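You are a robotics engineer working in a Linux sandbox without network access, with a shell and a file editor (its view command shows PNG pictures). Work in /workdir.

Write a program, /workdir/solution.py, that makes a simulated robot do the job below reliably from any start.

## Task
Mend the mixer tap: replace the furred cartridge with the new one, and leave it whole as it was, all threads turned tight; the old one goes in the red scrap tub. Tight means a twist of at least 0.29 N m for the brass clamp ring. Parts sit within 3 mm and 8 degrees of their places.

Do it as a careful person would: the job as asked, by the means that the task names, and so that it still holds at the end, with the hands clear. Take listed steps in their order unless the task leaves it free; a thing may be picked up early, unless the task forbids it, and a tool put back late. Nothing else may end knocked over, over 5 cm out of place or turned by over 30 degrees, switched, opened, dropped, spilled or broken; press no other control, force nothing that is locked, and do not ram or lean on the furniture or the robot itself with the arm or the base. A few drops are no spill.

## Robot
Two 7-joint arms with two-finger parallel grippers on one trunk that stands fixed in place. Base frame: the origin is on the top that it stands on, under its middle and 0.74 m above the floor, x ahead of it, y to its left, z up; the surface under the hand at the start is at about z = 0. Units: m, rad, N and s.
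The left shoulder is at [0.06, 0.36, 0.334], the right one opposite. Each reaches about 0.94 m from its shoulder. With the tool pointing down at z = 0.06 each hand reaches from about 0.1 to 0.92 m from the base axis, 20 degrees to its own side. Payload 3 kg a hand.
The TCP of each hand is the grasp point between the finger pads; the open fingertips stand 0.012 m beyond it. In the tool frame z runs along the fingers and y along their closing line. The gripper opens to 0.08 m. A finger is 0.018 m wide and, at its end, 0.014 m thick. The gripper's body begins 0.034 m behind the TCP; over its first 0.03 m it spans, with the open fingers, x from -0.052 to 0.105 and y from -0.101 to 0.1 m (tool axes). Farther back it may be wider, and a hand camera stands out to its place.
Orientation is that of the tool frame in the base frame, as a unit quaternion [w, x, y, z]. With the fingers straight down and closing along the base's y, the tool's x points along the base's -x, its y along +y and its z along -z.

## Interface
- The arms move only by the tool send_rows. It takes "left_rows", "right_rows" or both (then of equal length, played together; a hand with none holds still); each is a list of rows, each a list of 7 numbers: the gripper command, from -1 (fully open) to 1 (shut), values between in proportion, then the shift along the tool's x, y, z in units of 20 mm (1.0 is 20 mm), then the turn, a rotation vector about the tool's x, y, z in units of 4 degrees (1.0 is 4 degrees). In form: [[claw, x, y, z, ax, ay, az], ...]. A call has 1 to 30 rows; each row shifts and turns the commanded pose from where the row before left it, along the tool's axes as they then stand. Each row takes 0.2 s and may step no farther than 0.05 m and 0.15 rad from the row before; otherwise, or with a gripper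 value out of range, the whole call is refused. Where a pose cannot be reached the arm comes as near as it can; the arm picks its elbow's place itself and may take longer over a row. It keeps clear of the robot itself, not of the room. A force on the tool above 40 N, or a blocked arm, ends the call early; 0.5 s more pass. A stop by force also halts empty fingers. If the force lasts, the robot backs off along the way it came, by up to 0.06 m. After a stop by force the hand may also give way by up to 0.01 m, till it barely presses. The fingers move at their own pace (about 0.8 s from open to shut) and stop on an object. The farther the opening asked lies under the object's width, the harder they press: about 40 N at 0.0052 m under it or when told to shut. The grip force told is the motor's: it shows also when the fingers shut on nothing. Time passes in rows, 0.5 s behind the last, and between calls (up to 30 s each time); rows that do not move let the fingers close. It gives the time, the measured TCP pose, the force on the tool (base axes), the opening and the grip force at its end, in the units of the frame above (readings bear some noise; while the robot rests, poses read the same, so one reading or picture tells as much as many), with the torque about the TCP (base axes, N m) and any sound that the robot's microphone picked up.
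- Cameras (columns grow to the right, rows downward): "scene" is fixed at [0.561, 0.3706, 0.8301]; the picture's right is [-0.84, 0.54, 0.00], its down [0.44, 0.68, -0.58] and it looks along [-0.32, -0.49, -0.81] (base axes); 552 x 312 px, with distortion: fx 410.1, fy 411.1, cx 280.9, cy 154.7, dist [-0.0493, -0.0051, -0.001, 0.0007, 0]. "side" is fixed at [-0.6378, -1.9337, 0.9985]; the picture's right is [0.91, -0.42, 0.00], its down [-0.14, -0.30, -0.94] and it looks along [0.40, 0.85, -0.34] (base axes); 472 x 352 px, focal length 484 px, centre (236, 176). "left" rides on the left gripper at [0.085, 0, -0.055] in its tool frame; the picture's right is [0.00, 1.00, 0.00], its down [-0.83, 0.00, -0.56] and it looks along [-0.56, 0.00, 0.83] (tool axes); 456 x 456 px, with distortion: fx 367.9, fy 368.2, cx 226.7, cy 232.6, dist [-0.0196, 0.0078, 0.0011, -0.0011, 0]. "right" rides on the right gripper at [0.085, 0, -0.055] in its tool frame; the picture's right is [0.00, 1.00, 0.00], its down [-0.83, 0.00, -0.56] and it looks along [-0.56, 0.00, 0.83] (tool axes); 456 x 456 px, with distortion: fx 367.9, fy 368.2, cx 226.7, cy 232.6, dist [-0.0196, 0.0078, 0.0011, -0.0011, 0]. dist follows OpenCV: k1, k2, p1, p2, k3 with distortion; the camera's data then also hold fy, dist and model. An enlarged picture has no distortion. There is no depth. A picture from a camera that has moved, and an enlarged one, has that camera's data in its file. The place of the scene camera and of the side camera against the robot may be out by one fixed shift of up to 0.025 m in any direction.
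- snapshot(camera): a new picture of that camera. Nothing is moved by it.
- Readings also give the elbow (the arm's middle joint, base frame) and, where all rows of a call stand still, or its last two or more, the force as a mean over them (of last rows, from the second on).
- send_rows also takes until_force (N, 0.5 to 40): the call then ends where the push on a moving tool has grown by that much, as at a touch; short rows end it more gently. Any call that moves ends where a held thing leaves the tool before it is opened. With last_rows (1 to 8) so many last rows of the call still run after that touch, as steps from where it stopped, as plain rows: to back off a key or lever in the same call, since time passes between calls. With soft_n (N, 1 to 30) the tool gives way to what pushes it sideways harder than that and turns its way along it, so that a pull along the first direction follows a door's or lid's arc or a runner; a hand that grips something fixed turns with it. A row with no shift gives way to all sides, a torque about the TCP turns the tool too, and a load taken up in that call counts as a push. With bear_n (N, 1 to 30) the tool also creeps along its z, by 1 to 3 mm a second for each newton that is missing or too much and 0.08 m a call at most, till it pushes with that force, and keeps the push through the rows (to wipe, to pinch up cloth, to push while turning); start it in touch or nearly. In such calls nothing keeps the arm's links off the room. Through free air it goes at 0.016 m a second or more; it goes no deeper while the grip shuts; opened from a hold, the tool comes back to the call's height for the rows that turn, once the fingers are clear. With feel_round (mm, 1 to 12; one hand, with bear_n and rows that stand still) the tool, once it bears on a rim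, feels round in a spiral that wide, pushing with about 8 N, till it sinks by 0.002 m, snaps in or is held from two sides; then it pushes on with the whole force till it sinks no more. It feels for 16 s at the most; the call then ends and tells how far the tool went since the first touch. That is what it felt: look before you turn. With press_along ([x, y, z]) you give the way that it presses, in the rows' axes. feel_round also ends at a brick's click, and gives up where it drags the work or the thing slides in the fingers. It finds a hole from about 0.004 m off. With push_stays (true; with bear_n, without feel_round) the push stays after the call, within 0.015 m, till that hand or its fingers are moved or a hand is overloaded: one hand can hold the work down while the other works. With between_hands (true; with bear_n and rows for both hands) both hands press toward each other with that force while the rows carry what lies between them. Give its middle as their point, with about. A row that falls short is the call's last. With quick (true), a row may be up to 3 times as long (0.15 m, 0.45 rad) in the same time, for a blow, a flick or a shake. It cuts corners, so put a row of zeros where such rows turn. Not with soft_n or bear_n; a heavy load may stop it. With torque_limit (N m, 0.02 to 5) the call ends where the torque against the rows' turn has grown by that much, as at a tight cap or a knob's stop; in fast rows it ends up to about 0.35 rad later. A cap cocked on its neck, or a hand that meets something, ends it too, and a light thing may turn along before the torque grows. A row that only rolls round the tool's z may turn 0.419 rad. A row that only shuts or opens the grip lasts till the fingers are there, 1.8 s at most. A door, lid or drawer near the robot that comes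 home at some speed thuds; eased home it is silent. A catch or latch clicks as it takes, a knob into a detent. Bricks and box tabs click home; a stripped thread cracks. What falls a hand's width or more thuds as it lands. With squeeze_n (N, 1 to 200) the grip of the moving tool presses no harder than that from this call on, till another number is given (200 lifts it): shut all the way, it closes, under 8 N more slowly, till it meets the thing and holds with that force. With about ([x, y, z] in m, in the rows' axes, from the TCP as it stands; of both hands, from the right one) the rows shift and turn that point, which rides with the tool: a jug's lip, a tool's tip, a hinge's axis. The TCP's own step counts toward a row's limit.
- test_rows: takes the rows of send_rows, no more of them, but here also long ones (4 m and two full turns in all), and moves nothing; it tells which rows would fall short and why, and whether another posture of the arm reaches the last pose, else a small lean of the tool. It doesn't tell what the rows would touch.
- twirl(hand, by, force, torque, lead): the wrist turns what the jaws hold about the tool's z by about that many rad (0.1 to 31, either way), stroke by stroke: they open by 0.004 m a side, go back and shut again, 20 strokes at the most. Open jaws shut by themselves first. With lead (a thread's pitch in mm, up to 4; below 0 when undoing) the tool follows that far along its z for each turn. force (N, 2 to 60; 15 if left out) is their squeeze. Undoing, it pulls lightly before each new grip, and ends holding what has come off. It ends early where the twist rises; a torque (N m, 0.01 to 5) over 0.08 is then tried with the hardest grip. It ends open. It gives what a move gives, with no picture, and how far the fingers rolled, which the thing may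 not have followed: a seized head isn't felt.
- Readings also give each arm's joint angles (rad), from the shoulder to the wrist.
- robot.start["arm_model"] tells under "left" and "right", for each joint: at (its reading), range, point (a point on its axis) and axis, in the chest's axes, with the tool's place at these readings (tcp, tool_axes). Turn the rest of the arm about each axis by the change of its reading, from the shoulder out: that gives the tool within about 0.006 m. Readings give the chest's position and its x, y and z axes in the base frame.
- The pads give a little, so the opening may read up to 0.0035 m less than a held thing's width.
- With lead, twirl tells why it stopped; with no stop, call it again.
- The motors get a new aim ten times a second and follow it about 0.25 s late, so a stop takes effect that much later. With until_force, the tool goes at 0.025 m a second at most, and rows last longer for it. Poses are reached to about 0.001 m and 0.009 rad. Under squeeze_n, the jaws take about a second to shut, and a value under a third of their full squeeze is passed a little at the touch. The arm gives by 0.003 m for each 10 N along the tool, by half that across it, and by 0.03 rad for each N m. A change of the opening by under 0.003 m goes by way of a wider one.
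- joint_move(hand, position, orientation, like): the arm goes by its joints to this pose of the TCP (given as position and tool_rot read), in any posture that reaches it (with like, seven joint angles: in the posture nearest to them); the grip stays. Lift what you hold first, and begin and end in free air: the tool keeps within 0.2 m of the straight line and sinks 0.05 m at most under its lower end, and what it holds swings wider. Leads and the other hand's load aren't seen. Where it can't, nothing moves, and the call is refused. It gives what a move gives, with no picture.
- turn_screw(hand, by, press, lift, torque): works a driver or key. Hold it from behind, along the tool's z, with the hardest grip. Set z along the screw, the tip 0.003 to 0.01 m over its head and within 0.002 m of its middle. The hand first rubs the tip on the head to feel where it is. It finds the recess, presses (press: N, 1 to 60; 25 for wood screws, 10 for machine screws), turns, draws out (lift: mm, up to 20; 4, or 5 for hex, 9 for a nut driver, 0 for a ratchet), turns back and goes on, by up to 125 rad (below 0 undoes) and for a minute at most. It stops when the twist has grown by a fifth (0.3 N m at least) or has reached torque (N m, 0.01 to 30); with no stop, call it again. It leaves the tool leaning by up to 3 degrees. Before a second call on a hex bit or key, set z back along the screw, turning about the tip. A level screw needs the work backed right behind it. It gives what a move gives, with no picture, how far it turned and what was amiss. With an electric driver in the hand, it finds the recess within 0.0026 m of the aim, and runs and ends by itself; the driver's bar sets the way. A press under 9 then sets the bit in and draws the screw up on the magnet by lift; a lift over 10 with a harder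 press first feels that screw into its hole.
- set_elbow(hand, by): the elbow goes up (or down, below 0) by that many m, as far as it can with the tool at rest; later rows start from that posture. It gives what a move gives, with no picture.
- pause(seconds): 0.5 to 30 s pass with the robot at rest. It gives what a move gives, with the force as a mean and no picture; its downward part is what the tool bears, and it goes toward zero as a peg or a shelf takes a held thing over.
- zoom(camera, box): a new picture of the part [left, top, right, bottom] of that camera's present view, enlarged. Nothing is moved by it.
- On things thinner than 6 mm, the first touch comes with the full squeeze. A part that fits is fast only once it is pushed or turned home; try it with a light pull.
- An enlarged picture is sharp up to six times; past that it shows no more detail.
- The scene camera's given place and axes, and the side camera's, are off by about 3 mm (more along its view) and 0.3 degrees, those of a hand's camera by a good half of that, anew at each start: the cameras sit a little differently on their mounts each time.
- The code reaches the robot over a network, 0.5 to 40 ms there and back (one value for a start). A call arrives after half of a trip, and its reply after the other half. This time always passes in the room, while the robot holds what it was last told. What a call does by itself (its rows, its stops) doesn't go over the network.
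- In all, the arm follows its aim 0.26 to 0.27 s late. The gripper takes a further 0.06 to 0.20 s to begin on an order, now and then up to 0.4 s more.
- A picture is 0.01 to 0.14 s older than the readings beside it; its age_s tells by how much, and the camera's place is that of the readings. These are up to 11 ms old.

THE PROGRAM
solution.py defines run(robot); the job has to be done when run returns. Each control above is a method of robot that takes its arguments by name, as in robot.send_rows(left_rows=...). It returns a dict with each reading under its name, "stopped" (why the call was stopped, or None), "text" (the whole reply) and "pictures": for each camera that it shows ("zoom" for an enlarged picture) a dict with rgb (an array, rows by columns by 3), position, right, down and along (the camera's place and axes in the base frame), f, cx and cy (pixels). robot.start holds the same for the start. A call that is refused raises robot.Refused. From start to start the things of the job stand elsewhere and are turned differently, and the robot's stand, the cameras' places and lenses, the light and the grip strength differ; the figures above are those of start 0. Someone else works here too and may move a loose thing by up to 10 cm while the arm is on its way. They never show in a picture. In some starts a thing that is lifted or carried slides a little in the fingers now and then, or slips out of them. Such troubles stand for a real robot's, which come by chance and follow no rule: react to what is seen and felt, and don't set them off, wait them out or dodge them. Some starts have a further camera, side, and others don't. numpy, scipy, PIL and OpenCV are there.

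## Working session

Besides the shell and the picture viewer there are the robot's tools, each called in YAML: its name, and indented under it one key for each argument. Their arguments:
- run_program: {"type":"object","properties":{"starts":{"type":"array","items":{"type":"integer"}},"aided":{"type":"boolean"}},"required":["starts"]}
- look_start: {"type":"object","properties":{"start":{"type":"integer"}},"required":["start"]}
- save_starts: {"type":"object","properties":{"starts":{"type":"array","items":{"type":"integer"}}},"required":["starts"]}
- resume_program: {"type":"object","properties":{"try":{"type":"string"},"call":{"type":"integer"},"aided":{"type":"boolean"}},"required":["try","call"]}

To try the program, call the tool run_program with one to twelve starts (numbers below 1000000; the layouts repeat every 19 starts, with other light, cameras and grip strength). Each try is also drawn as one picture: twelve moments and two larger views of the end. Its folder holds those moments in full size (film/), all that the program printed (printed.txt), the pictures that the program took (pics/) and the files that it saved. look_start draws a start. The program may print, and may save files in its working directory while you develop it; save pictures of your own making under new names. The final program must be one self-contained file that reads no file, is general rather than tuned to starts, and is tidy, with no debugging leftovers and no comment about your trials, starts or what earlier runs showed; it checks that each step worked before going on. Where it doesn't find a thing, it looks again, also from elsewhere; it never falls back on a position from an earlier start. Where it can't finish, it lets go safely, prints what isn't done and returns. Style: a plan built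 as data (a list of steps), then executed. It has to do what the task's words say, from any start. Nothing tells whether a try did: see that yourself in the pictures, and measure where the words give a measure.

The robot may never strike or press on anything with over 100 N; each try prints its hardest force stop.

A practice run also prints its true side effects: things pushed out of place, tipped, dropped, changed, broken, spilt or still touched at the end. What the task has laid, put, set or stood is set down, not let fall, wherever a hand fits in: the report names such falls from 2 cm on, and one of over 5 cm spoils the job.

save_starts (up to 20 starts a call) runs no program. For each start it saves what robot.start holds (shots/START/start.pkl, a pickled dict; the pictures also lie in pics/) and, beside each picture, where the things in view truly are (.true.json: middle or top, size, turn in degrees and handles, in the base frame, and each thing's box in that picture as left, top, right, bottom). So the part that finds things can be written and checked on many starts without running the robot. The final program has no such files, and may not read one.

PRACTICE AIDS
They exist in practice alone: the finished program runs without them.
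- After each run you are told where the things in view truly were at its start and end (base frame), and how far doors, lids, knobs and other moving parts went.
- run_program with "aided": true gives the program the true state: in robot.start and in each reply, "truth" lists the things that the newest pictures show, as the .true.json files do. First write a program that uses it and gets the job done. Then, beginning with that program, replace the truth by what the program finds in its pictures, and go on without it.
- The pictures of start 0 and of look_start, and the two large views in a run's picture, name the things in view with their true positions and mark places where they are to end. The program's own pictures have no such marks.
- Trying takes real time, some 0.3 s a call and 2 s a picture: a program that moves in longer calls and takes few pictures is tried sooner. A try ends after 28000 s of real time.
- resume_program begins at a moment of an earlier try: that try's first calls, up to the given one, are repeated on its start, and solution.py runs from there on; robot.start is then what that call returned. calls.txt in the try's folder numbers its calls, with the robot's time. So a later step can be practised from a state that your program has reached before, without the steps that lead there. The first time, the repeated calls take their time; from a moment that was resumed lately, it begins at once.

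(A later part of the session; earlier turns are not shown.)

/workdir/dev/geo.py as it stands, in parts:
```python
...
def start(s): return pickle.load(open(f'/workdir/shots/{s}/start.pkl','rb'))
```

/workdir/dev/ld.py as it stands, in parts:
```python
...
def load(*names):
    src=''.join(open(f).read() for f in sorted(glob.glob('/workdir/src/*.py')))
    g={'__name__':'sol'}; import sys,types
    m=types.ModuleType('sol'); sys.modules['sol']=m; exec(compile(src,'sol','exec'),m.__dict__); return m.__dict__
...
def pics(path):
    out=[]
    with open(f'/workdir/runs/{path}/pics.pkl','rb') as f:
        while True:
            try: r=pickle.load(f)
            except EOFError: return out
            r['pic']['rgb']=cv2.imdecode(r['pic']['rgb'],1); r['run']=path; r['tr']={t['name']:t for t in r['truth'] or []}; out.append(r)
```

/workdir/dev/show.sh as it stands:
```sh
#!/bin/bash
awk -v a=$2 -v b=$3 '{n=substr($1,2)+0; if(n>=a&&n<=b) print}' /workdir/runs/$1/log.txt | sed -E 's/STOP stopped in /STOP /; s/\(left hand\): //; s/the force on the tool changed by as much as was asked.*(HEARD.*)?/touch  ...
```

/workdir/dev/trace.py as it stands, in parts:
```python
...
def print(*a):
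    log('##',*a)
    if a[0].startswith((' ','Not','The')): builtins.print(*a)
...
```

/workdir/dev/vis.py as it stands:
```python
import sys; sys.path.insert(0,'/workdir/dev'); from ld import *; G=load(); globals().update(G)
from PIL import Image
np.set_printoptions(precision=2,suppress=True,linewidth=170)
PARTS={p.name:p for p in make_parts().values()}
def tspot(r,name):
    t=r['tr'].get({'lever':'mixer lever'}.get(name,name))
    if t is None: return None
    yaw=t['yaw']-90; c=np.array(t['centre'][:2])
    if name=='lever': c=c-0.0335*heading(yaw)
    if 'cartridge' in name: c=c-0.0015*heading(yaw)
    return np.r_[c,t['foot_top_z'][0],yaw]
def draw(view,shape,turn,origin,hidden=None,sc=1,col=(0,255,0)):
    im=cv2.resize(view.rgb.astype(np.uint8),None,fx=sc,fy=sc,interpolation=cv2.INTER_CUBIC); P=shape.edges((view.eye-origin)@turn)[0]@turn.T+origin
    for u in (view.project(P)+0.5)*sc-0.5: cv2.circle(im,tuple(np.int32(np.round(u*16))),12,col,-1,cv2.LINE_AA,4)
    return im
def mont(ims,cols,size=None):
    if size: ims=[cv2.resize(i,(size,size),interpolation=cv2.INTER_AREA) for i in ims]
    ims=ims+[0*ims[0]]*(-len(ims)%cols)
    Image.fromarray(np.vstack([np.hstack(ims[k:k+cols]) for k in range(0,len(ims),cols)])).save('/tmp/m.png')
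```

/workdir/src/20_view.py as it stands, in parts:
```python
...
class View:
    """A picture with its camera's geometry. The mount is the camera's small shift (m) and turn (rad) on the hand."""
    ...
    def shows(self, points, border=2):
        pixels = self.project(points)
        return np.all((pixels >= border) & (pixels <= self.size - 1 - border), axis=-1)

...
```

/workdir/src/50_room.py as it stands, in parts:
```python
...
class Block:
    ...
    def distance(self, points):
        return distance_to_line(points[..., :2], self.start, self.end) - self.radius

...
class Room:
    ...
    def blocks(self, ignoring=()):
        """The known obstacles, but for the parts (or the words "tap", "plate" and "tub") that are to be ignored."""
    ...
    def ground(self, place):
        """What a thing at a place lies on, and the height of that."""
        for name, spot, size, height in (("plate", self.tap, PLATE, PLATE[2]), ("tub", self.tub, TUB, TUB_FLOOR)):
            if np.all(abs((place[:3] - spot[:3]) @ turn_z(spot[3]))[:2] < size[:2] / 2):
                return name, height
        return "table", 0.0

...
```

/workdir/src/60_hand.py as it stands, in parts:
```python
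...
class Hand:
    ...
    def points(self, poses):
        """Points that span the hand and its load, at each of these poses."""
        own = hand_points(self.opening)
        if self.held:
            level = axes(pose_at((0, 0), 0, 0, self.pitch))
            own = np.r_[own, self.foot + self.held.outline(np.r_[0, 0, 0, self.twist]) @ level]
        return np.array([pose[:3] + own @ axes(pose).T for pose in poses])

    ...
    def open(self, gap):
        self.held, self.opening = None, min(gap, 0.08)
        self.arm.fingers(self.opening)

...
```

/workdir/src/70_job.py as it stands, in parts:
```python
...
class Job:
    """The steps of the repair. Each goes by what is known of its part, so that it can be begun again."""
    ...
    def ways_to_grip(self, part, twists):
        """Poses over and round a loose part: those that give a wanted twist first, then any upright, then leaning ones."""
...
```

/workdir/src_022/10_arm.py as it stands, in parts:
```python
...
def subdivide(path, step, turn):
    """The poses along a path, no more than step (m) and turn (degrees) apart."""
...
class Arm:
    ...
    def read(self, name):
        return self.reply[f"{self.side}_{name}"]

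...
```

```bash
cd /workdir && for s in 23 31 33 36 37 39; do echo == $s; grep -E 'recognise.*cartridge|find_tub|adjust_tap' runs/029_start$s/log.txt | tail -4 | cut -c1-250;  grep 'test:' runs/029_start$s/log.txt | tail -20| sed -E 's/.*\(row [0-9]+: ([^;]*);.*/\1/' | sort | uniq -c; done; ls runs/029_start23 runs/029_start23/film
```

```text
== 23
[238 282s] find_tub [ 0.2956 -0.0409  0.     95.9476] [0.295, -0.04, 0.02]
[266 318s] recognise new cartridge at [ 0.1206 -0.1231] score 0.74 lie 0 [ 0.1209 -0.1227  0.     43.    ] was [ 0.1215 -0.1232  0.      0.    ] true [0.122, -0.122, 0.036] (array([ 0.122, -0.122,  0.   , 43.   ]), 0)
[273 325s] recognise new cartridge at [ 0.1209 -0.1193] score 0.69 lie 0 [ 0.1211 -0.1226  0.     43.    ] was [ 0.1209 -0.1227  0.     43.    ] true [0.122, -0.122, 0.036] (array([ 0.122, -0.122,  0.   , 43.   ]), 0)
[301 353s] recognise new cartridge at [0.3125 0.0657] score 0.59 lie 1 [  0.3157   0.0618   0.     193.7824] was [ 0.1995  0.0808  0.     42.0157] true [0.32, 0.064, 0.017] (array([ 0.32 ,  0.064, -0.009, 14.   ]), 90)
      1 [141 140s]    test: fall short: row 8, 9, 10, 11, 12, 13, 14, 15, 16, 17, 18, 19, 20, 21, 22, 23, 24, 25, 26, 27, 28, 29 (row 8: the arm would meet th
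     18 the arm would meet the other arm
      1 the arm would meet the robot's body
== 31
[248 291s] find_tub [ 0.0558 -0.1613  0.     95.6959] [0.055, -0.16, 0.02]
[272 302s] find_tub [ 0.0558 -0.1609  0.     95.7955] [0.055, -0.16, 0.02]
[296 312s] find_tub [ 0.056  -0.161   0.     95.7904] [0.055, -0.16, 0.02]
[320 322s] find_tub [ 0.0559 -0.161   0.     95.925 ] [0.055, -0.16, 0.02]
     20 the arm would meet the other arm
== 33
[341 353s] find_tub [ 0.0558 -0.1613  0.     95.9151] [0.055, -0.16, 0.02]
[365 365s] find_tub [ 0.056  -0.1614  0.     95.8807] [0.055, -0.16, 0.02]
[389 376s] find_tub [ 0.0557 -0.1614  0.     95.9719] [0.055, -0.16, 0.02]
[413 386s] find_tub [ 0.056  -0.1611  0.     96.0026] [0.055, -0.16, 0.02]
     20 the arm would meet the other arm
== 36
[211 298s] find_tub [ 0.1626 -0.041   0.      1.9709] [0.162, -0.04, 0.02]
[223 307s] find_tub [ 0.1623 -0.041   0.      1.9841] [0.162, -0.04, 0.02]
[235 316s] find_tub [ 0.1623 -0.0412  0.      1.9893] [0.162, -0.04, 0.02]
[247 325s] find_tub [ 0.1624 -0.0408  0.      1.9807] [0.162, -0.04, 0.02]
      1 joint 3, 4, 7 at its end (1 is at the shoulder)
      1 joint 3, 7 at its end (1 is at the shoulder)
      6 the arm would meet the robot's body
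== 37
[257 274s] find_tub [ 0.0561 -0.1613  0.     95.9653] [0.055, -0.16, 0.02]
[281 284s] find_tub [ 0.0559 -0.1612  0.     96.1334] [0.055, -0.16, 0.02]
[305 294s] find_tub [ 0.0562 -0.1612  0.     95.9459] [0.055, -0.16, 0.02]
[329 305s] find_tub [ 0.0561 -0.1613  0.     96.1036] [0.055, -0.16, 0.02]
     20 the arm would meet the other arm
== 39
[321 345s] find_tub [ 0.3442 -0.041   0.     95.8721] [0.345, -0.04, 0.02]
[333 354s] find_tub [ 0.3443 -0.0409  0.     95.8524] [0.345, -0.04, 0.02]
[345 363s] find_tub [ 0.3443 -0.041   0.     95.8977] [0.345, -0.04, 0.02]
[357 372s] find_tub [ 0.3441 -0.0408  0.     95.9154] [0.345, -0.04, 0.02]
      1 [154 136s]    test: fall short: row 5, 6, 7, 8, 9, 10, 11, 12, 13, 14, 15, 16, 17, 18, 19, 20, 21, 22, 23, 24, 25, 26, 27, 28, 29 (row 5: the arm woul
     19 the arm would meet the other arm
runs/029_start23:
calls.txt
film
film.png
log.txt
pics
pics.pkl
printed.txt
solution.py

runs/029_start23/film:
00_0s.png
01_26s.png
02_48s.png
03_79s.png
04_94s.png
05_121s.png
06_142s.png
07_179s.png
08_212s.png
09_267s.png
10_316s.png
11_381s.png
```

```bash
cd /workdir && cat > /tmp/a.py <<'E'
exec(open('dev/vis.py').read())
ims=[]
for s in (23,31,33,36,37,39):
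    P=pics(f'029_start{s}')
    name='new cartridge' if s==23 else 'furred cartridge'
    T={}
    for r in P:
        for k,t in r['tr'].items():
            if 'centre' in t: T[k]=t
    print(s,'tap',P[-1]['tap'],{k:(t['centre'],t.get('yaw'),t.get('tilt')) for k,t in T.items() if k in(name,'red scrap tub','mixer lever','chrome dome','red stop ring','brass clamp ring','new cartridge')})
    print('   believed',P[-1]['spots'][name])
    c=np.array(T[name]['centre'])
    best=None
    for r in P[::-1]:
        if r['kind']=='snapshot' and r['tag'].startswith('find'):
            v=View(r['pic'],r['mount'])
            if v.shows(c,60): best=v;break
    ims.append(best.rgb.astype(np.uint8))
mont(ims,3)
E
python3 /tmp/a.py
```

```text
23 tap [ 0.01 -0.2  -0.    0.06] {'new cartridge': ([0.32, 0.064, 0.017], 104.0, 90), 'chrome dome': ([0.161, -0.02, 0.017], 100.0, 0), 'mixer lever': ([0.315, -0.269, 0.017], 27.0, 0), 'red scrap tub': ([0.295, -0.04, 0.02], 96.0, 0), 'red stop ring': ([0.278, 0.1, 0.005], 105.0, 0), 'brass clamp ring': ([0.164, -0.136, 0.008], -39.0, 180)}
   believed ('lost', array([ 0.2 ,  0.08,  0.  , 42.02]))
31 tap [   0.34    0.      0.   -180.03] {'new cartridge': ([0.22, -0.116, 0.036], -130.0, 0), 'chrome dome': ([0.459, 0.281, 0.017], -48.0, 0), 'mixer lever': ([0.392, 0.199, 0.017], -125.0, 0), 'red scrap tub': ([0.055, -0.16, 0.02], -84.0, 0), 'red stop ring': ([0.361, -0.18, 0.005], -109.0, 0), 'brass clamp ring': ([0.201, 0.082, 0.008], -73.0, 0), 'furred cartridge': ([0.163, 0.038, 0.017], -98.0, 90)}
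   believed ('table', array([   0.17,    0.04,    0.  , -367.65]))
33 tap [   0.34    0.      0.   -180.01] {'new cartridge': ([0.263, -0.238, 0.036], -141.0, 0), 'chrome dome': ([0.201, -0.1, 0.017], -121.0, 0), 'mixer lever': ([0.335, 0.182, 0.017], -131.0, 0), 'red scrap tub': ([0.055, -0.16, 0.02], -84.0, 0), 'red stop ring': ([0.346, -0.154, 0.005], -146.0, 0), 'brass clamp ring': ([0.419, -0.201, 0.008], -67.0, 0), 'furred cartridge': ([0.254, -0.013, 0.018], 147.0, 90)}
   believed ('table', array([   0.25,   -0.02,    0.  , -122.99]))
36 tap [   0.29    0.15   -0.   -179.97] {'new cartridge': ([0.209, -0.147, 0.036], -133.0, 0), 'chrome dome': ([0.299, -0.04, 0.017], -137.0, 0), 'mixer lever': ([0.381, 0.007, 0.017], -158.0, 0), 'red scrap tub': ([0.162, -0.04, 0.02], 2.0, 0), 'red stop ring': ([0.379, -0.12, 0.005], -114.0, 0), 'brass clamp ring': ([0.321, 0.3, 0.068], -23.0, 0), 'furred cartridge': ([0.188, 0.045, 0.017], -73.0, 90)}
   believed ('table', array([   0.19,    0.05,    0.  , -343.01]))
37 tap [   0.34    0.      0.   -179.87] {'new cartridge': ([0.33, -0.284, 0.036], -158.0, 0), 'chrome dome': ([0.401, -0.161, 0.017], -104.0, 0), 'mixer lever': ([0.223, -0.107, 0.017], -140.0, 0), 'red scrap tub': ([0.055, -0.16, 0.02], -84.0, 0), 'red stop ring': ([0.318, 0.141, 0.065], -88.0, 0), 'brass clamp ring': ([0.2, 0.079, 0.008], -72.0, 0), 'furred cartridge': ([0.169, -0.008, 0.017], -152.0, 90)}
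   believed ('table', array([  0.17,  -0.01,   0.  , -62.18]))Traceback (most recent call last):
  File "/tmp/a.py", line 18, in <module>
    ims.append(best.rgb.astype(np.uint8))
               ^^^^^^^^
AttributeError: 'NoneType' object has no attribute 'rgb'
```

View /tmp/m.png

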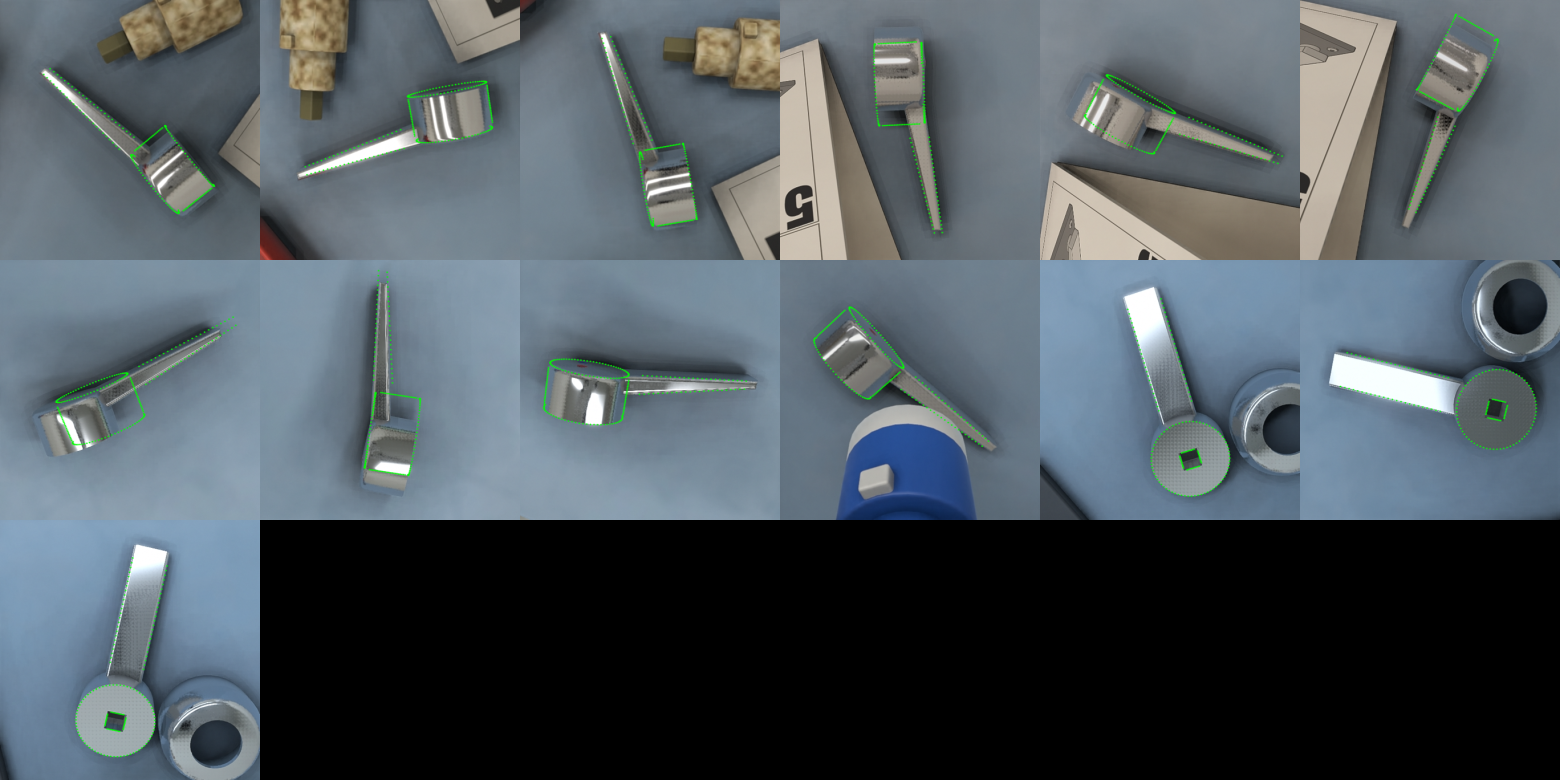

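```bash
cd /workdir && ls shots | head -30; cat > dev/off.py <<'E'
exec(open('dev/vis.py').read())
import pickle
class Fake:
    class Refused(Exception): pass
    def __init__(s): s.start=pickle.load(open('shots/0/start.pkl','rb'))
    def test_rows(s,**k): return {'text':''}
def job_at(run,idx=-1):
    P=pics(run); r=P[idx]; j=Job(Fake()); j.room.tap=r['tap']; j.room.table_tint=r['tint']; j.hand.mount=r['mount']
    T={}
    for q in P[:len(P)+idx+1 if idx<0 else idx+1]:
        for k,t in q['tr'].items():
            if 'centre' in t: T[k]=t
    t=T['red scrap tub']; j.room.tub=np.r_[t['centre'][:2],0,t['yaw']]
    for p in j.parts.values():
        p.place,p.spot=r['spots'][p.name]
    return j,P,T
E
cat > /tmp/a.py <<'E'
exec(open('dev/off.py').read())
ims=[]
for s in (23,31,33,36,37,39):
    j,P,T=job_at(f'029_start{s}')
    name='new cartridge' if s==23 else 'furred cartridge'
    part=[p for p in j.parts.values() if p.name==name][0]
    c=np.array(T[name]['centre'])
    part.lie=part.lies[1]; part.place='table'
    if s==23: part.spot=np.array([0.3157,0.0618,0,193.8])
    print(s,'tap',j.room.tap,'tub',j.room.tub,part.spot)
    j.hand.opening=0.058
    for w in j.ways_to_grip(part,()):
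        pts=j.hand.points(subdivide(w,0.02,8))
        gaps=[(round(1000*np.maximum(b.distance(pts),pts[...,2]-b.top).min()),b.start.round(2).tolist(),round(b.top,3)) for b in j.room.blocks([part,j.room.ground(part.spot)[0]])]
        print('   ',w[1][3:5],sorted(gaps)[:2])
    best=None
    for r in P[::-1]:
        if r['kind']=='snapshot':
            v=View(r['pic'],r['mount'])
            if v.shows(c,30): best=v;break
    ims.append(best.rgb.astype(np.uint8))
mont(ims,3)
E
python3 /tmp/a.py
```

```text
0
1
10
11
12
13
14
15
16
17
18
2
3
4
5
6
7
8
9
23 tap [ 0.01 -0.2  -0.    0.06] tub [ 0.29 -0.04  0.   96.  ] [  0.32   0.06   0.   193.8 ]
    [13.8  0. ] [(-13, [0.29, -0.04], np.float64(0.077)), (-13, [0.33, -0.08], np.float64(0.04))]
    [-166.2    0. ] [(-14, [0.29, -0.04], np.float64(0.077)), (-13, [0.33, -0.08], np.float64(0.04))]
    [13.8 25. ] [(-14, [0.33, -0.08], np.float64(0.04)), (-9, [0.29, -0.04], np.float64(0.077))]
    [13.8 45. ] [(-13, [0.33, -0.08], np.float64(0.04)), (-10, [0.3, -0.09], np.float64(0.04))]
    [ 13.8 -25. ] [(-12, [0.33, -0.08], np.float64(0.04)), (-11, [0.29, -0.04], np.float64(0.077))]
    [-166.2   25. ] [(-15, [0.29, -0.04], np.float64(0.077)), (-13, [0.27, -0.09], np.float64(0.04))]
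    [-166.2   45. ] [(-22, [0.27, -0.09], np.float64(0.04)), (-14, [0.33, -0.08], np.float64(0.04))]
    [-166.2  -25. ] [(-14, [0.33, -0.08], np.float64(0.04)), (-9, [0.3, -0.09], np.float64(0.04))]
31 tap [   0.34    0.      0.   -180.03] tub [  0.06  -0.16   0.   -84.  ] [   0.17    0.04    0.   -367.65]
    [-7.65  0.  ] [(-10, [0.2, 0.08], np.float64(0.016)), (3, [0.34, 0.0], 0.1)]
    [-187.65    0.  ] [(-10, [0.2, 0.08], np.float64(0.016)), (-10, [0.34, 0.0], 0.1)]
    [-7.65 25.  ] [(-9, [0.2, 0.08], np.float64(0.016)), (-9, [0.34, 0.0], 0.1)]
    [-7.65 45.  ] [(-14, [0.34, 0.0], 0.12), (-8, [0.34, 0.0], 0.1)]
    [ -7.65 -25.  ] [(-5, [0.2, 0.08], np.float64(0.016)), (24, [0.34, 0.0], 0.1)]
    [-187.65   25.  ] [(-8, [0.34, 0.0], 0.1), (-5, [0.2, 0.08], np.float64(0.016))]
    [-187.65   45.  ] [(-8, [0.2, 0.08], np.float64(0.016)), (16, [0.34, 0.0], 0.1)]
    [-187.65  -25.  ] [(-13, [0.3, 0.06], 0.018), (-11, [0.34, 0.0], 0.1)]
33 tap [   0.34    0.      0.   -180.01] tub [  0.06  -0.16   0.   -84.  ] [   0.25   -0.02    0.   -122.99]
    [-122.99    0.  ] [(-13, [0.34, 0.0], 0.1), (-9, [0.3, 0.06], 0.018)]
    [-302.99    0.  ] [(-13, [0.34, 0.0], 0.1), (-10, [0.34, 0.0], 0.12)]
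    [-122.99   25.  ] [(-14, [0.34, 0.0], 0.1), (-7, [0.3, 0.06], 0.018)]
    [-122.99   45.  ] [(-12, [0.2, -0.1], np.float64(0.034)), (-11, [0.34, 0.0], 0.1)]
    [-122.99  -25.  ] [(-15, [0.34, 0.0], 0.1), (-14, [0.3, 0.06], 0.018)]
    [-302.99   25.  ] [(-24, [0.34, 0.0], 0.12), (-15, [0.34, 0.0], 0.1)]
    [-302.99   45.  ] [(-20, [0.34, 0.0], 0.12), (-14, [0.34, 0.0], 0.1)]
    [-302.99  -25.  ] [(-17, [0.2, -0.1], np.float64(0.034)), (-14, [0.34, 0.0], 0.1)]
36 tap [   0.29    0.15   -0.   -179.97] tub [ 0.16 -0.04  0.    2.  ] [   0.19    0.05    0.   -343.01]
    [16.99  0.  ] [(-11, [0.11, -0.01], np.float64(0.04)), (-11, [0.29, 0.15], 0.1)]
    [-163.01    0.  ] [(-13, [0.29, 0.15], 0.1), (-11, [0.11, -0.01], np.float64(0.04))]
    [16.99 25.  ] [(-13, [0.29, 0.15], 0.1), (-12, [0.11, -0.01], np.float64(0.04))]
    [16.99 45.  ] [(-13, [0.11, -0.01], np.float64(0.04)), (-13, [0.25, 0.21], 0.018)]
    [ 16.99 -25.  ] [(-21, [0.11, -0.01], np.float64(0.04)), (-12, [0.29, 0.15], 0.1)]
    [-163.01   25.  ] [(-14, [0.29, 0.15], 0.1), (-13, [0.11, -0.01], np.float64(0.04))]
    [-163.01   45.  ] [(-22, [0.11, -0.01], np.float64(0.04)), (-21, [0.12, -0.04], np.float64(0.04))]
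    [-163.01  -25.  ] [(-14, [0.29, 0.15], 0.1), (-14, [0.29, 0.21], 0.018)]
37 tap [   0.34    0.      0.   -179.87] tub [  0.06  -0.16   0.   -84.  ] [  0.17  -0.01   0.   -62.18]
    [-62.18   0.  ] [(-13, [0.34, 0.0], 0.1), (12, [0.08, -0.11], np.float64(0.04))]
    [-242.18    0.  ] [(-14, [0.34, 0.0], 0.1), (12, [0.08, -0.11], np.float64(0.04))]
    [-62.18  25.  ] [(-13, [0.34, 0.0], 0.1), (-7, [0.24, -0.12], np.float64(0.034))]
    [-62.18  45.  ] [(-17, [0.24, -0.12], np.float64(0.034)), (-15, [0.34, 0.0], 0.1)]
    [-62.18 -25.  ] [(-12, [0.34, 0.0], 0.1), (13, [0.2, 0.08], np.float64(0.016))]
    [-242.18   25.  ] [(-12, [0.34, 0.0], 0.1), (11, [0.2, 0.08], np.float64(0.016))]
    [-242.18   45.  ] [(-9, [0.34, 0.0], 0.1), (-6, [0.2, 0.08], np.float64(0.016))]
    [-242.18  -25.  ] [(-16, [0.24, -0.12], np.float64(0.034)), (-12, [0.34, 0.0], 0.1)]
39 tap [ 0.06 -0.2  -0.    0.  ] tub [ 0.34 -0.04  0.   96.  ] [  0.14  -0.1    0.   -41.4 ]
    [-41.4   0. ] [(-10, [0.06, -0.2], 0.1), (-6, [0.1, -0.26], 0.018)]
    [-221.4    0. ] [(-15, [0.06, -0.2], 0.1), (-6, [0.1, -0.26], 0.018)]
    [-41.4  25. ] [(-15, [0.06, -0.2], 0.1), (-7, [0.1, -0.26], 0.018)]
    [-41.4  45. ] [(-15, [0.06, -0.2], 0.1), (-12, [0.24, -0.14], np.float64(0.034))]
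    [-41.4 -25. ] [(-12, [0.06, -0.2], 0.1), (-6, [0.16, -0.08], np.float64(0.009))]
    [-221.4   25. ] [(-14, [0.06, -0.2], 0.1), (-6, [0.16, -0.08], np.float64(0.009))]
    [-221.4   45. ] [(-8, [0.02, -0.26], 0.018), (-8, [0.06, -0.26], 0.018)]
    [-221.4  -25. ] [(-21, [0.24, -0.14], np.float64(0.034)), (-13, [0.06, -0.2], 0.1)]
```

View /tmp/m.png

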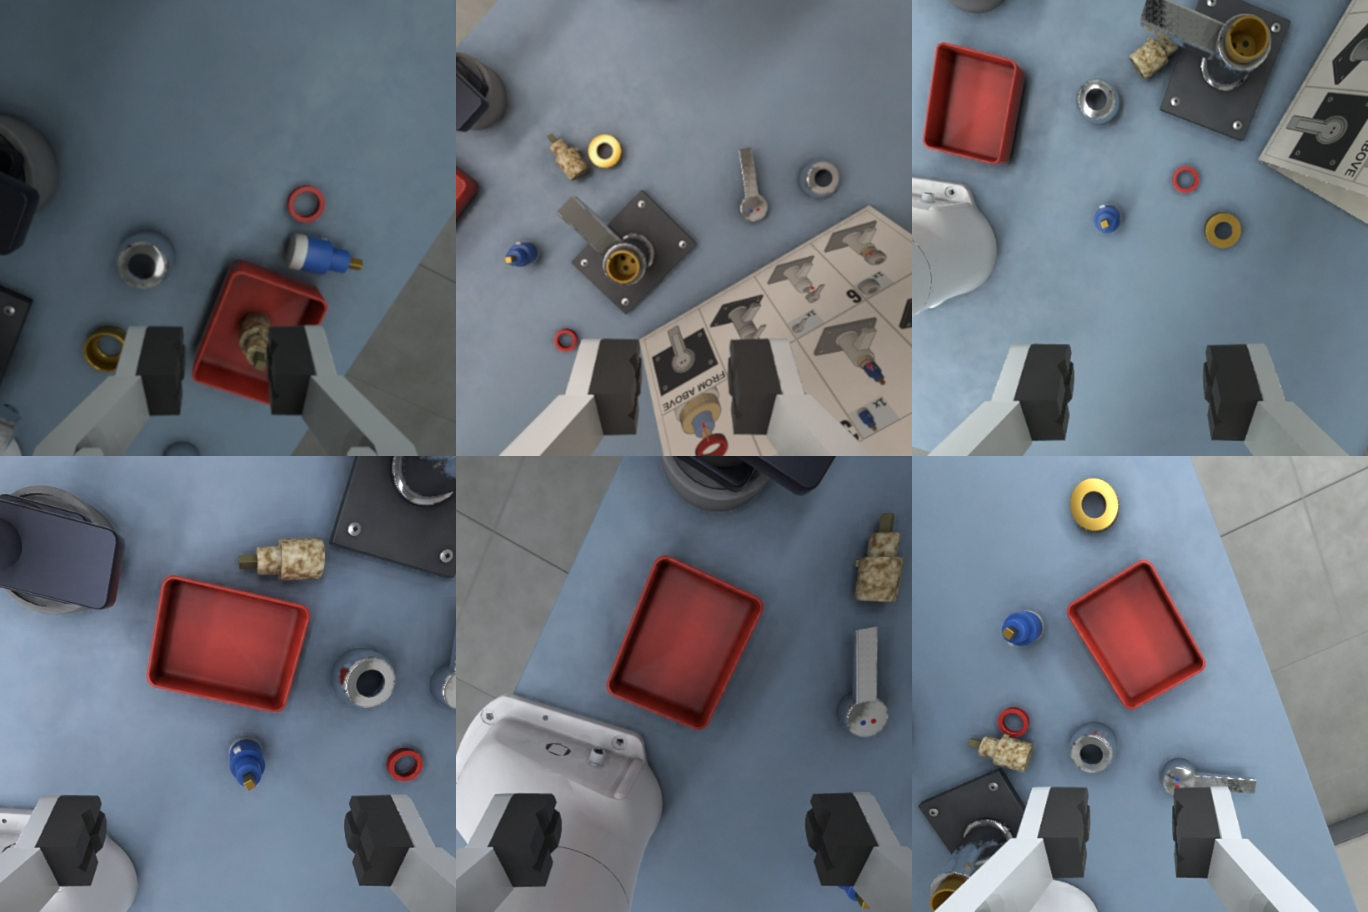

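```bash
cd /workdir && python3 - <<'E'
import pickle,json,glob
print(open(glob.glob('shots/0/pics/*scene.true.json')[0]).read()[:3500])
E
ls shots/0/pics; cat runs/029_start31/printed.txt | tail -12; sed -n 180,232p runs/029_start31/log.txt | cut -c1-200 | grep -v test:
```

```text
{"time_s": 0.0, "things": [{"name": "new cartridge", "centre": [0.245, -0.167, 0.036], "size": [0.035, 0.038, 0.072], "yaw": 152.0, "tilt": 0, "foot_top_z": [0.0, 0.073], "box": [267, 125, 281, 150]}, {"name": "chrome dome", "centre": [0.34, 0.0, 0.12], "size": [0.054, 0.054, 0.034], "yaw": -90.0, "tilt": 0, "foot_top_z": [0.103, 0.137], "box": [264, 178, 292, 202]}, {"name": "mixer lever", "centre": [0.306, 0.0, 0.155], "size": [0.042, 0.109, 0.033], "yaw": -90.0, "tilt": 0, "foot_top_z": [0.139, 0.172], "box": [266, 148, 318, 190]}, {"name": "red scrap tub", "top": [0.055, -0.16, 0.004], "size": [0.12, 0.09], "yaw": 96.0}, {"name": "leaflet", "centre": [0.524, -0.058, 0.133], "size": [0.42, 0.193, 0.265], "yaw": -90.0, "tilt": 0, "foot_top_z": [0.0, 0.265], "box": [135, 132, 282, 321]}]}
000_left.json
000_left.png
000_left.true.json
000_right.json
000_right.png
000_right.true.json
000_scene.json
000_scene.png
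000_scene.true.json
000_side.json
000_side.png
000_side.true.json
  the furred cartridge has left the fingers
  no way to the furred cartridge
  no way to the furred cartridge
  no way to the furred cartridge
  no way to the furred cartridge
  no way to the furred cartridge
Not done: put the furred cartridge in the scrap tub; look at the new cartridge; fit the new cartridge; set the brass clamp ring on its thread; tighten the brass clamp ring; fit the red stop ring; fit the chrome dome; fit the lever; take the hand away
[201 267s]      send 2  [ 0.0971 -0.1378  0.3398] [-144.2   18.7    0. ] F [-0.14, 0.26, 0.22] T 0.0 gap 0.0239     
[203 267s] recognise furred cartridge at [0.1709 0.0309] score 0.45 lie 1 [   0.1674    0.0371    0.     -368.3573] was [   0.107    -0.1316    0.     -211.7629] true [0.163, 0.038, 0.017] (array([   
[204 270s]      join 0  [0.364  0.0856 0.4907] [-45.1  28.1  -0.2] F [0.6, -0.5, 0.2] T -0.02 gap 0.0239    q[-0.9  0.5  2.   1.7 -0.3  2.1  0.3] 
[205 271s]      send 2  [0.3641 0.0855 0.4907] [-45.3  28.1  -0. ] F [0.08, 0.16, -0.11] T 0.0 gap 0.0239     
[207 271s] recognise furred cartridge at [0.1781 0.0363] score 0.56 lie 1 [   0.1676    0.0353    0.     -367.6518] was [   0.107    -0.1316    0.     -211.7629] true [0.163, 0.038, 0.017] (array([   
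[221 278s]      send 19  [ 0.0638 -0.1713  0.2779] [-60.5  19.2  -0.2] F [-0.3, -0.1, 0.1] T 0.0 gap 0.0239    q[-0.6 -0.4  2.1  1.9  0.4  1.4  0.2] 
[222 279s]      send 2  [ 0.0638 -0.1712  0.2782] [-60.5  19.1  -0.2] F [0.06, 0.25, -0.33] T 0.01 gap 0.0239     
[223 279s] find_tub [ 0.0562 -0.1614  0.     95.9116] [0.055, -0.16, 0.02]
[224 280s]      send 1 {'squeeze_n': 200} [ 0.0638 -0.1712  0.2781] [-60.5  19.1  -0.2] F [-0.12, -0.17, -0.16] T -0.02 gap 0.0578     
[225 282s]      join 0  [ 0.0618 -0.1714  0.279 ] [-60.4  19.1  -0.1] F [0.1, -0.3, -0.3] T -0.01 gap 0.0578    q[ 0.3  0.6  1.4  1.9 -0.4  1.4  0.8] 
[227 284s]      send 8  [ 0.2382 -0.1015  0.3197] [-68.7  -0.2  -0. ] F [0.5, 0.1, 1.4] T -0.03 gap 0.0578    q[-0.5  0.7  1.9  2.2 -0.7  1.2  0.5] 
[228 285s]      join 0  [ 0.2401 -0.1001  0.3206] [-68.5  -0.    0.2] F [-0.6, -0.5, -0.3] T -0.02 gap 0.0578    q[-0.5  0.6  1.9  2.2 -0.6  1.2  0.5] 
[229 286s]      send 1 {'squeeze_n': 200} [ 0.2399 -0.1002  0.3206] [-68.7  -0.    0.2] F [0.22, -0.01, 0.17] T -0.03 gap 0.0578     
[231 287s]      join 0  [ 0.24   -0.1002  0.3206] [-68.5  -0.    0.2] F [-0.3, -1.0, -0.5] T 0.0 gap 0.0578    q[-0.5  0.6  1.9  2.2 -0.6  1.2  0.5] 
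[231 287s] ##   no way to the furred cartridge
[232 288s]      send 1 {'squeeze_n': 200} [ 0.24   -0.1002  0.3205] [-68.5  -0.    0.2] F [0.08, -0.31, 0.04] T -0.04 gap 0.07     
[246 290s]      send 8  [ 0.0616 -0.1714  0.2779] [-60.2  19.1   0.2] F [-0.5, 0.0, -0.2] T -0.01 gap 0.07    q[ 0.4  0.5  1.3  1.9 -0.3  1.4  0.8] 
[247 291s]      send 2  [ 0.0617 -0.1714  0.2783] [-60.3  19.    0.1] F [-0.01, 0.1, 0.31] T -0.02 gap 0.07     
[248 291s] find_tub [ 0.0558 -0.1613  0.     95.6959] [0.055, -0.16, 0.02]
[249 292s]      send 1 {'squeeze_n': 200} [ 0.0617 -0.1714  0.2783] [-60.2  19.    0.2] F [0.0, -0.01, 0.13] T 0.02 gap 0.058     
[251 294s]      send 8  [ 0.2405 -0.0996  0.3201] [-68.8  -0.2   0.1] F [-0.6, -0.3, 0.8] T -0.02 gap 0.058    q[-0.6  0.5  1.9  2.2 -0.6  1.2  0.4] 
[252 295s]      join 0  [ 0.2399 -0.0996  0.3203] [-68.7  -0.    0.2] F [0.2, -1.5, 0.1] T -0.03 gap 0.058    q[-0.5  0.6  1.9  2.2 -0.6  1.2  0.4] 
[253 296s]      send 1 {'squeeze_n': 200} [ 0.2397 -0.0997  0.3202] [-68.7  -0.    0.2] F [-0.3, 0.21, 0.01] T 0.01 gap 0.058     
[255 297s]      join 0  [ 0.2397 -0.0997  0.3202] [-68.7  -0.    0.2] F [0.5, -0.1, 0.9] T -0.01 gap 0.058    q[-0.5  0.6  1.9  2.2 -0.6  1.2  0.4] 
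[255 297s] ##   no way to the furred cartridge
[256 298s]      send 1 {'squeeze_n': 200} [ 0.2397 -0.0997  0.3202] [-68.7  -0.    0.2] F [-0.06, -0.02, -0.1] T 0.02 gap 0.0699     
```

View /workdir/runs/029_start33/film.png

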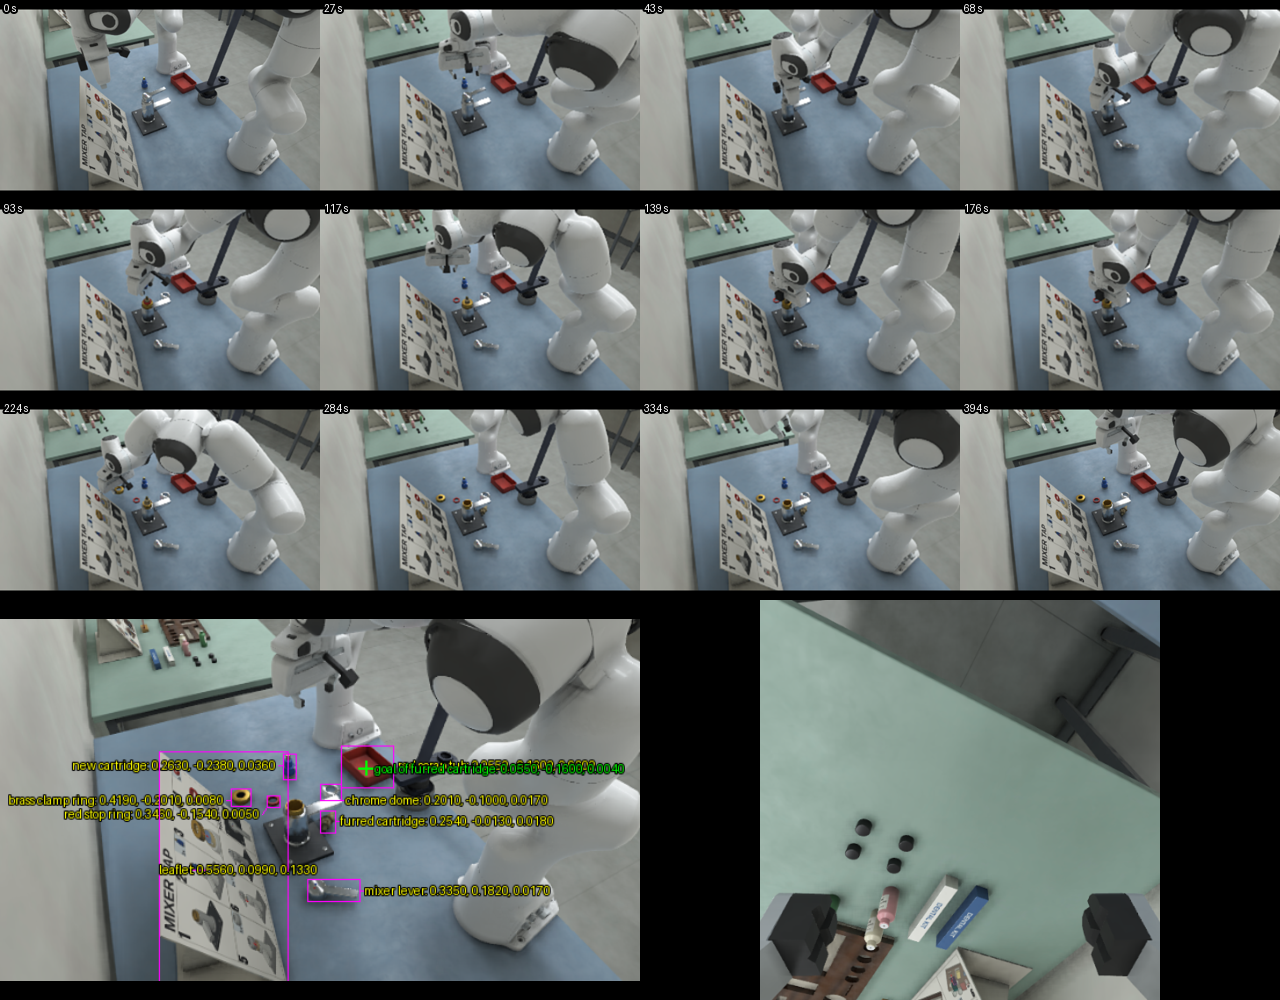

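```bash
cd /workdir && dev/show.sh 029_start4 835 900 250 | grep -v 'test:' | head -70; dev/show.sh 029_start4 76 84 250; dev/show.sh 029_start4 320 340 250 | grep -v test:; grep -E 'recognise lever' runs/029_start4/log.txt | cut -c1-250
```

```text
[836 358s] recognise new cartridge at [ 0.1212 -0.1204] score 0.7 lie 0 [ 0.1223 -0.1229 0. 43. ] was [ 0.122 -0.1232 0. 43. ] true [0.123, -0.122, 0.036] (array([ 0.123, -0.122, 0. , 43. ]), 0)
[837 361s] send 6 [ 0.1222 -0.1216 0.0901] [-102.6 -0.1 0.1] F [1.3, -0.3, -0.9] T 0.02 gap 0.048 q[ 0.4 0.5 0.9 2.4 -0.8 0.6 0.2] 
[838 362s] send 1 [ 0.1221 -0.1231 0.0912] [-102.6 -0.1 0.1] F [-0.3, -0.5, 0.2] T -0.03 gap 0.048 
[839 364s] send 8 {'until_force': 4} [ 0.1215 -0.1245 0.0522] [-102.6 -0.1 0.1] F [0.3, 0.1, -0.6] T -0.01 gap 0.048 
[840 365s] send 1 [ 0.1228 -0.1232 0.0516] [-102.6 -0.2 0.1] F [-0.4, 0.3, -0.7] T 0.03 gap 0.048 
[841 366s] send 1 fingers [ 0.1227 -0.1232 0.0516] [-102.6 -0.1 0.2] F [-0.21, 0.11, -0.39] T -0.01 gap 0.0229 ('gf', 30.0) 
[842 367s] send 3 [ 0.1229 -0.1223 0.0635] [-102.6 -0.1 0.1] F [-0.4, 0.8, -0.2] T 0.01 gap 0.0229 
[843 368s] send 3 [ 0.1223 -0.1228 0.1024] [-102.6 -0.1 0.1] F [0.1, -0.8, -0.2] T 0.0 gap 0.0229 
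[849 371s] send 12 [ 0.2404 -0.0984 0.3202] [-68.7 -0.3 -0.1] F [-0.5, 0.1, -0.6] T -0.01 gap 0.0229 q[-0.7 0.4 2. 2.3 -0.4 1.1 0.3] 
[850 372s] join 0 [ 0.2397 -0.0999 0.3202] [-68.8 -0.2 0.1] F [0.3, 0.1, -0.4] T -0.03 gap 0.0229 q[-0.6 0.6 1.9 2.2 -0.6 1.2 0.4] 
[856 377s] send 13 [ 0.1404 -0.0384 0.1124] [-119. -0. -0.2] F [0.7, -0.3, -0.5] T -0.02 gap 0.0229 q[-0.2 0.7 1.4 2.6 -1.1 0.7 0. ] 
[857 378s] send 2 [ 0.1406 -0.0385 0.1124] [-118.9 -0. -0.2] F [0.08, 0.1, -0.24] T 0.0 gap 0.0229 
[858 378s] measure_in_hand new cartridge shift [-0.1 0. -0.9] seen 0.93 true [ 1.7 0.6 -0.2] 0.3 tilt 0
[859 380s] send 11 {'until_force': 3.0} [ 0.1408 -0.0404 0.0581] [-118.9 -0. -0.2] F [0.4, 1.1, -0.8] T 0.0 gap 0.0229 
[860 383s] send 30 {'until_force': 3.0} [ 0.14 -0.0407 0.0513] [-118.9 -0. -0.2] F [-0.2, 1.0, -0.9] T -0.02 gap 0.0229 STOP row 9 touch 
[861 384s] send 1 fingers [ 0.14 -0.0407 0.0513] [-118.9 -0. -0.2] F [-0.09, 0.16, -0.21] T 0.02 gap 0.0419 
[862 385s] send 3 [ 0.1393 -0.0401 0.0635] [-118.9 -0. -0.2] F [0.3, -0.1, 0.1] T 0.0 gap 0.0419 
[863 386s] send 4 [ 0.1399 -0.0402 0.1228] [-118.9 -0.1 -0.1] F [-0.4, 0.1, -0.5] T 0.01 gap 0.0419 
[863 386s] ## the new cartridge has to be taken anew
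[864 387s] send 1 fingers [ 0.1399 -0.0402 0.1227] [-118.9 -0. -0.2] F [0.08, 0.03, -0.14] T 0.0 gap 0.0543 
[866 391s] send 16 {'until_force': 20} [ 0.1396 -0.0405 0.1996] [-118.9 -0. -0.2] F [0.1, -0.1, 0.4] T -0.02 gap 0.0543 
[867 392s] send 1 fingers [ 0.1396 -0.0405 0.1996] [-118.9 -0. -0.2] F [0.02, 0.1, 0.19] T 0.01 gap 0.0477 
[869 395s] send 13 [ 0.1402 -0.0403 0.1444] [-38.5 -0.1 0. ] F [-0.3, 0.7, 1.4] T 0.01 gap 0.0477 q[-0.4 0.3 1.7 2.7 -0.5 0.6 1.1] 
[870 396s] send 2 [ 0.1401 -0.0402 0.1443] [-38.5 -0.1 -0.1] F [0.05, 0.05, 0.21] T 0.02 gap 0.0477 
[872 396s] recognise new cartridge at [ 0.1354 -0.036 ] score 0.72 lie 0 [ 0.1399 -0.0403 0. 207. ] was [ 0.14 -0.0404 0. 26.6733] true [0.141, -0.039, 0.036] (array([ 0.141, -0.039, 0. , 27. ]), 0)
[873 398s] send 1 fingers [ 0.1401 -0.0402 0.1444] [-38.5 -0.1 -0.1] F [0.09, -0.1, -0.24] T -0.01 gap 0.0477 
[875 403s] send 26 [ 0.1394 -0.0396 0.1422] [141.8 0.1 -0. ] F [0.3, -0.3, 0.7] T -0.03 gap 0.0477 q[-0.3 0.9 1.6 2.6 -1.2 1. -1.6] 
[876 404s] send 2 [ 0.1395 -0.0395 0.1423] [141.9 0.1 -0. ] F [-0.09, 0.01, 0.18] T 0.02 gap 0.0477 
[878 404s] recognise new cartridge at [ 0.1424 -0.0426] score 0.7 lie 0 [ 0.1399 -0.0405 0. 28. ] was [ 0.1399 -0.0403 0. 207. ] true [0.141, -0.039, 0.036] (array([ 0.141, -0.039, 0. , 27. ]), 0)
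[879 406s] send 1 fingers [ 0.1395 -0.0395 0.1423] [141.9 0.1 -0. ] F [0.16, -0.1, 0.11] T 0.01 gap 0.0477 
[881 412s] send 27 [ 0.1398 -0.0401 0.1441] [-37.2 0.1 0.2] F [0.6, 0.4, -0.1] T -0.01 gap 0.0477 q[-0.4 0.3 1.7 2.7 -0.5 0.6 1.1] 
[882 413s] send 2 [ 0.1399 -0.04 0.144 ] [-37.3 -0. 0.3] F [0.03, -0.15, -0.06] T 0.0 gap 0.0477 
[884 413s] recognise new cartridge at [ 0.1337 -0.0349] score 0.72 lie 0 [ 0.1397 -0.0403 0. 207. ] was [ 0.1399 -0.0405 0. 28. ] true [0.141, -0.039, 0.036] (array([ 0.141, -0.039, 0. , 27. ]), 0)
[885 415s] send 1 fingers [ 0.1399 -0.04 0.144 ] [-37.3 -0. 0.3] F [-0.13, -0.12, 0.43] T 0.0 gap 0.0477 
[887 421s] send 27 [ 0.1399 -0.0408 0.1431] [141.5 0.1 -0. ] F [0.5, -0.4, 0.2] T 0.0 gap 0.0477 q[-0.3 0.9 1.6 2.6 -1.2 1. -1.6] 
[888 422s] send 2 [ 0.14 -0.0406 0.1432] [141.6 0.1 -0. ] F [-0.48, 0.12, 0.02] T 0.01 gap 0.0477 
[890 422s] recognise new cartridge at [ 0.1425 -0.0423] score 0.71 lie 0 [ 0.1397 -0.0407 0. 28. ] was [ 0.1397 -0.0403 0. 207. ] true [0.141, -0.039, 0.036] (array([ 0.141, -0.039, 0. , 27. ]), 0)
[891 423s] send 1 fingers [ 0.14 -0.0407 0.1432] [141.6 0.1 -0. ] F [-0.26, 0.3, -0.17] T 0.02 gap 0.0477 
[893 429s] send 27 [ 0.1401 -0.0405 0.1425] [-37.3 -0.1 0. ] F [-0.1, -0.7, 0.4] T -0.02 gap 0.0477 q[-0.4 0.3 1.6 2.7 -0.5 0.5 1.1] 
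[894 430s] send 2 [ 0.14 -0.0405 0.1425] [-37.4 -0.1 0.1] F [0.29, -0.29, -0.14] T 0.01 gap 0.0477 
[896 430s] recognise new cartridge at [ 0.1349 -0.0363] score 0.72 lie 0 [ 0.1399 -0.0404 0. 207. ] was [ 0.1397 -0.0407 0. 28. ] true [0.141, -0.039, 0.036] (array([ 0.141, -0.039, 0. , 27. ]), 0)
[896 430s] ## the new cartridge does not stay in one place
[897 432s] send 1 fingers [ 0.14 -0.0405 0.1426] [-37.4 -0.1 0.1] F [-0.21, 0.14, -0.12] T 0.0 gap 0.06 
[899 435s] send 12 {'until_force': 20} [ 0.1399 -0.04 0.2012] [-37.4 -0.2 0.1] F [0.2, 0.7, 0.5] T 0.03 gap 0.06 
[900 436s] send 1 fingers [ 0.1399 -0.04 0.2011] [-37.4 -0.2 0.1] F [0.19, -0.13, 0.17] T -0.01 gap 0.0481 
[76 52s] send 10 {'until_force': 25} [ 0.0098 -0.2003 0.1726] [-15.2 0.1 0.2] F [-0.1, -0.1, 0.0] T -0.01 gap 0.0421 HEARD pop 
[77 54s] send 3 [ 0.0084 -0.1993 0.1856] [-15.3 0.1 0.2] F [-0.9, -0.5, -1.4] T 0.03 gap 0.0421 
[78 54s] send 1 [ 0.0092 -0.1993 0.2002] [-15.2 0.1 0.2] F [-0.2, 0.0, -2.0] T -0.01 gap 0.0421 
[79 54s] test: fall short: row 3, 4, 5, 6, 7, 8, 9, 10, 11, 12, 13, 14, 15, 16 (row 3: the arm would meet the other arm; short by 0.003 m and 0.0
[81 61s] send 23 [ 0.2593 -0.2199 0.0729] [-60.8 0.2 0. ] F [0.2, -0.1, 0.1] T -0.04 gap 0.0556 HEARD thud q[ 0.4 0.8 0.9 1.9 -0.9 0.8 0.7] 
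[82 62s] send 1 fingers [ 0.2592 -0.2199 0.0734] [-60.8 0.1 0.1] F [0.02, -0.07, 0.06] T 0.04 gap 0.0002 ('gf', 23.0) 
[82 62s] ## SLIP MADE lever
[83 64s] send 4 [ 0.2592 -0.2199 0.0734] [-60.8 0.1 0.1] F [0.04, 0.16, -0.03] T 0.01 gap 0.0002 
[83 64s] ## the lever has left the fingers
[84 65s] send 1 fingers [ 0.2592 -0.2198 0.0734] [-60.8 0.1 0.1] F [0.35, -0.06, -0.03] T -0.01 gap 0.0418 
[333 81s] send 28 [ 0.1029 -0.1597 0.2005] [-175. 0. -0.2] F [0.0, -0.6, -0.1] T -0.02 gap 0.0418 STOP row 27 the arm was blocked (arm near the other arm); the commanded pose is now the measured one q[ 0.1 0.8 1.5 2.2 -0.9 1.1 -0.9] 
[333 81s] ## stopped in row 27 the arm was blocked (arm near the other arm); the commanded pose is now the measured one
[334 82s] send 1 fingers [ 0.1037 -0.1599 0.2001] [-174.8 0. -0.2] F [0.19, 0.04, -0.09] T -0.01 gap 0.0538 
[657 113s] recognise lever at [ 0.1678 -0.2143] score 0.79 lie 1 [   0.1693   -0.1545    0.     -183.7868] was [  0.2591  -0.2197   0.     -45.4591] true [0.168, -0.189, 0.012] (array([ 0.1657, -0.2224, -0.008 , 86.    ]), 176)
```

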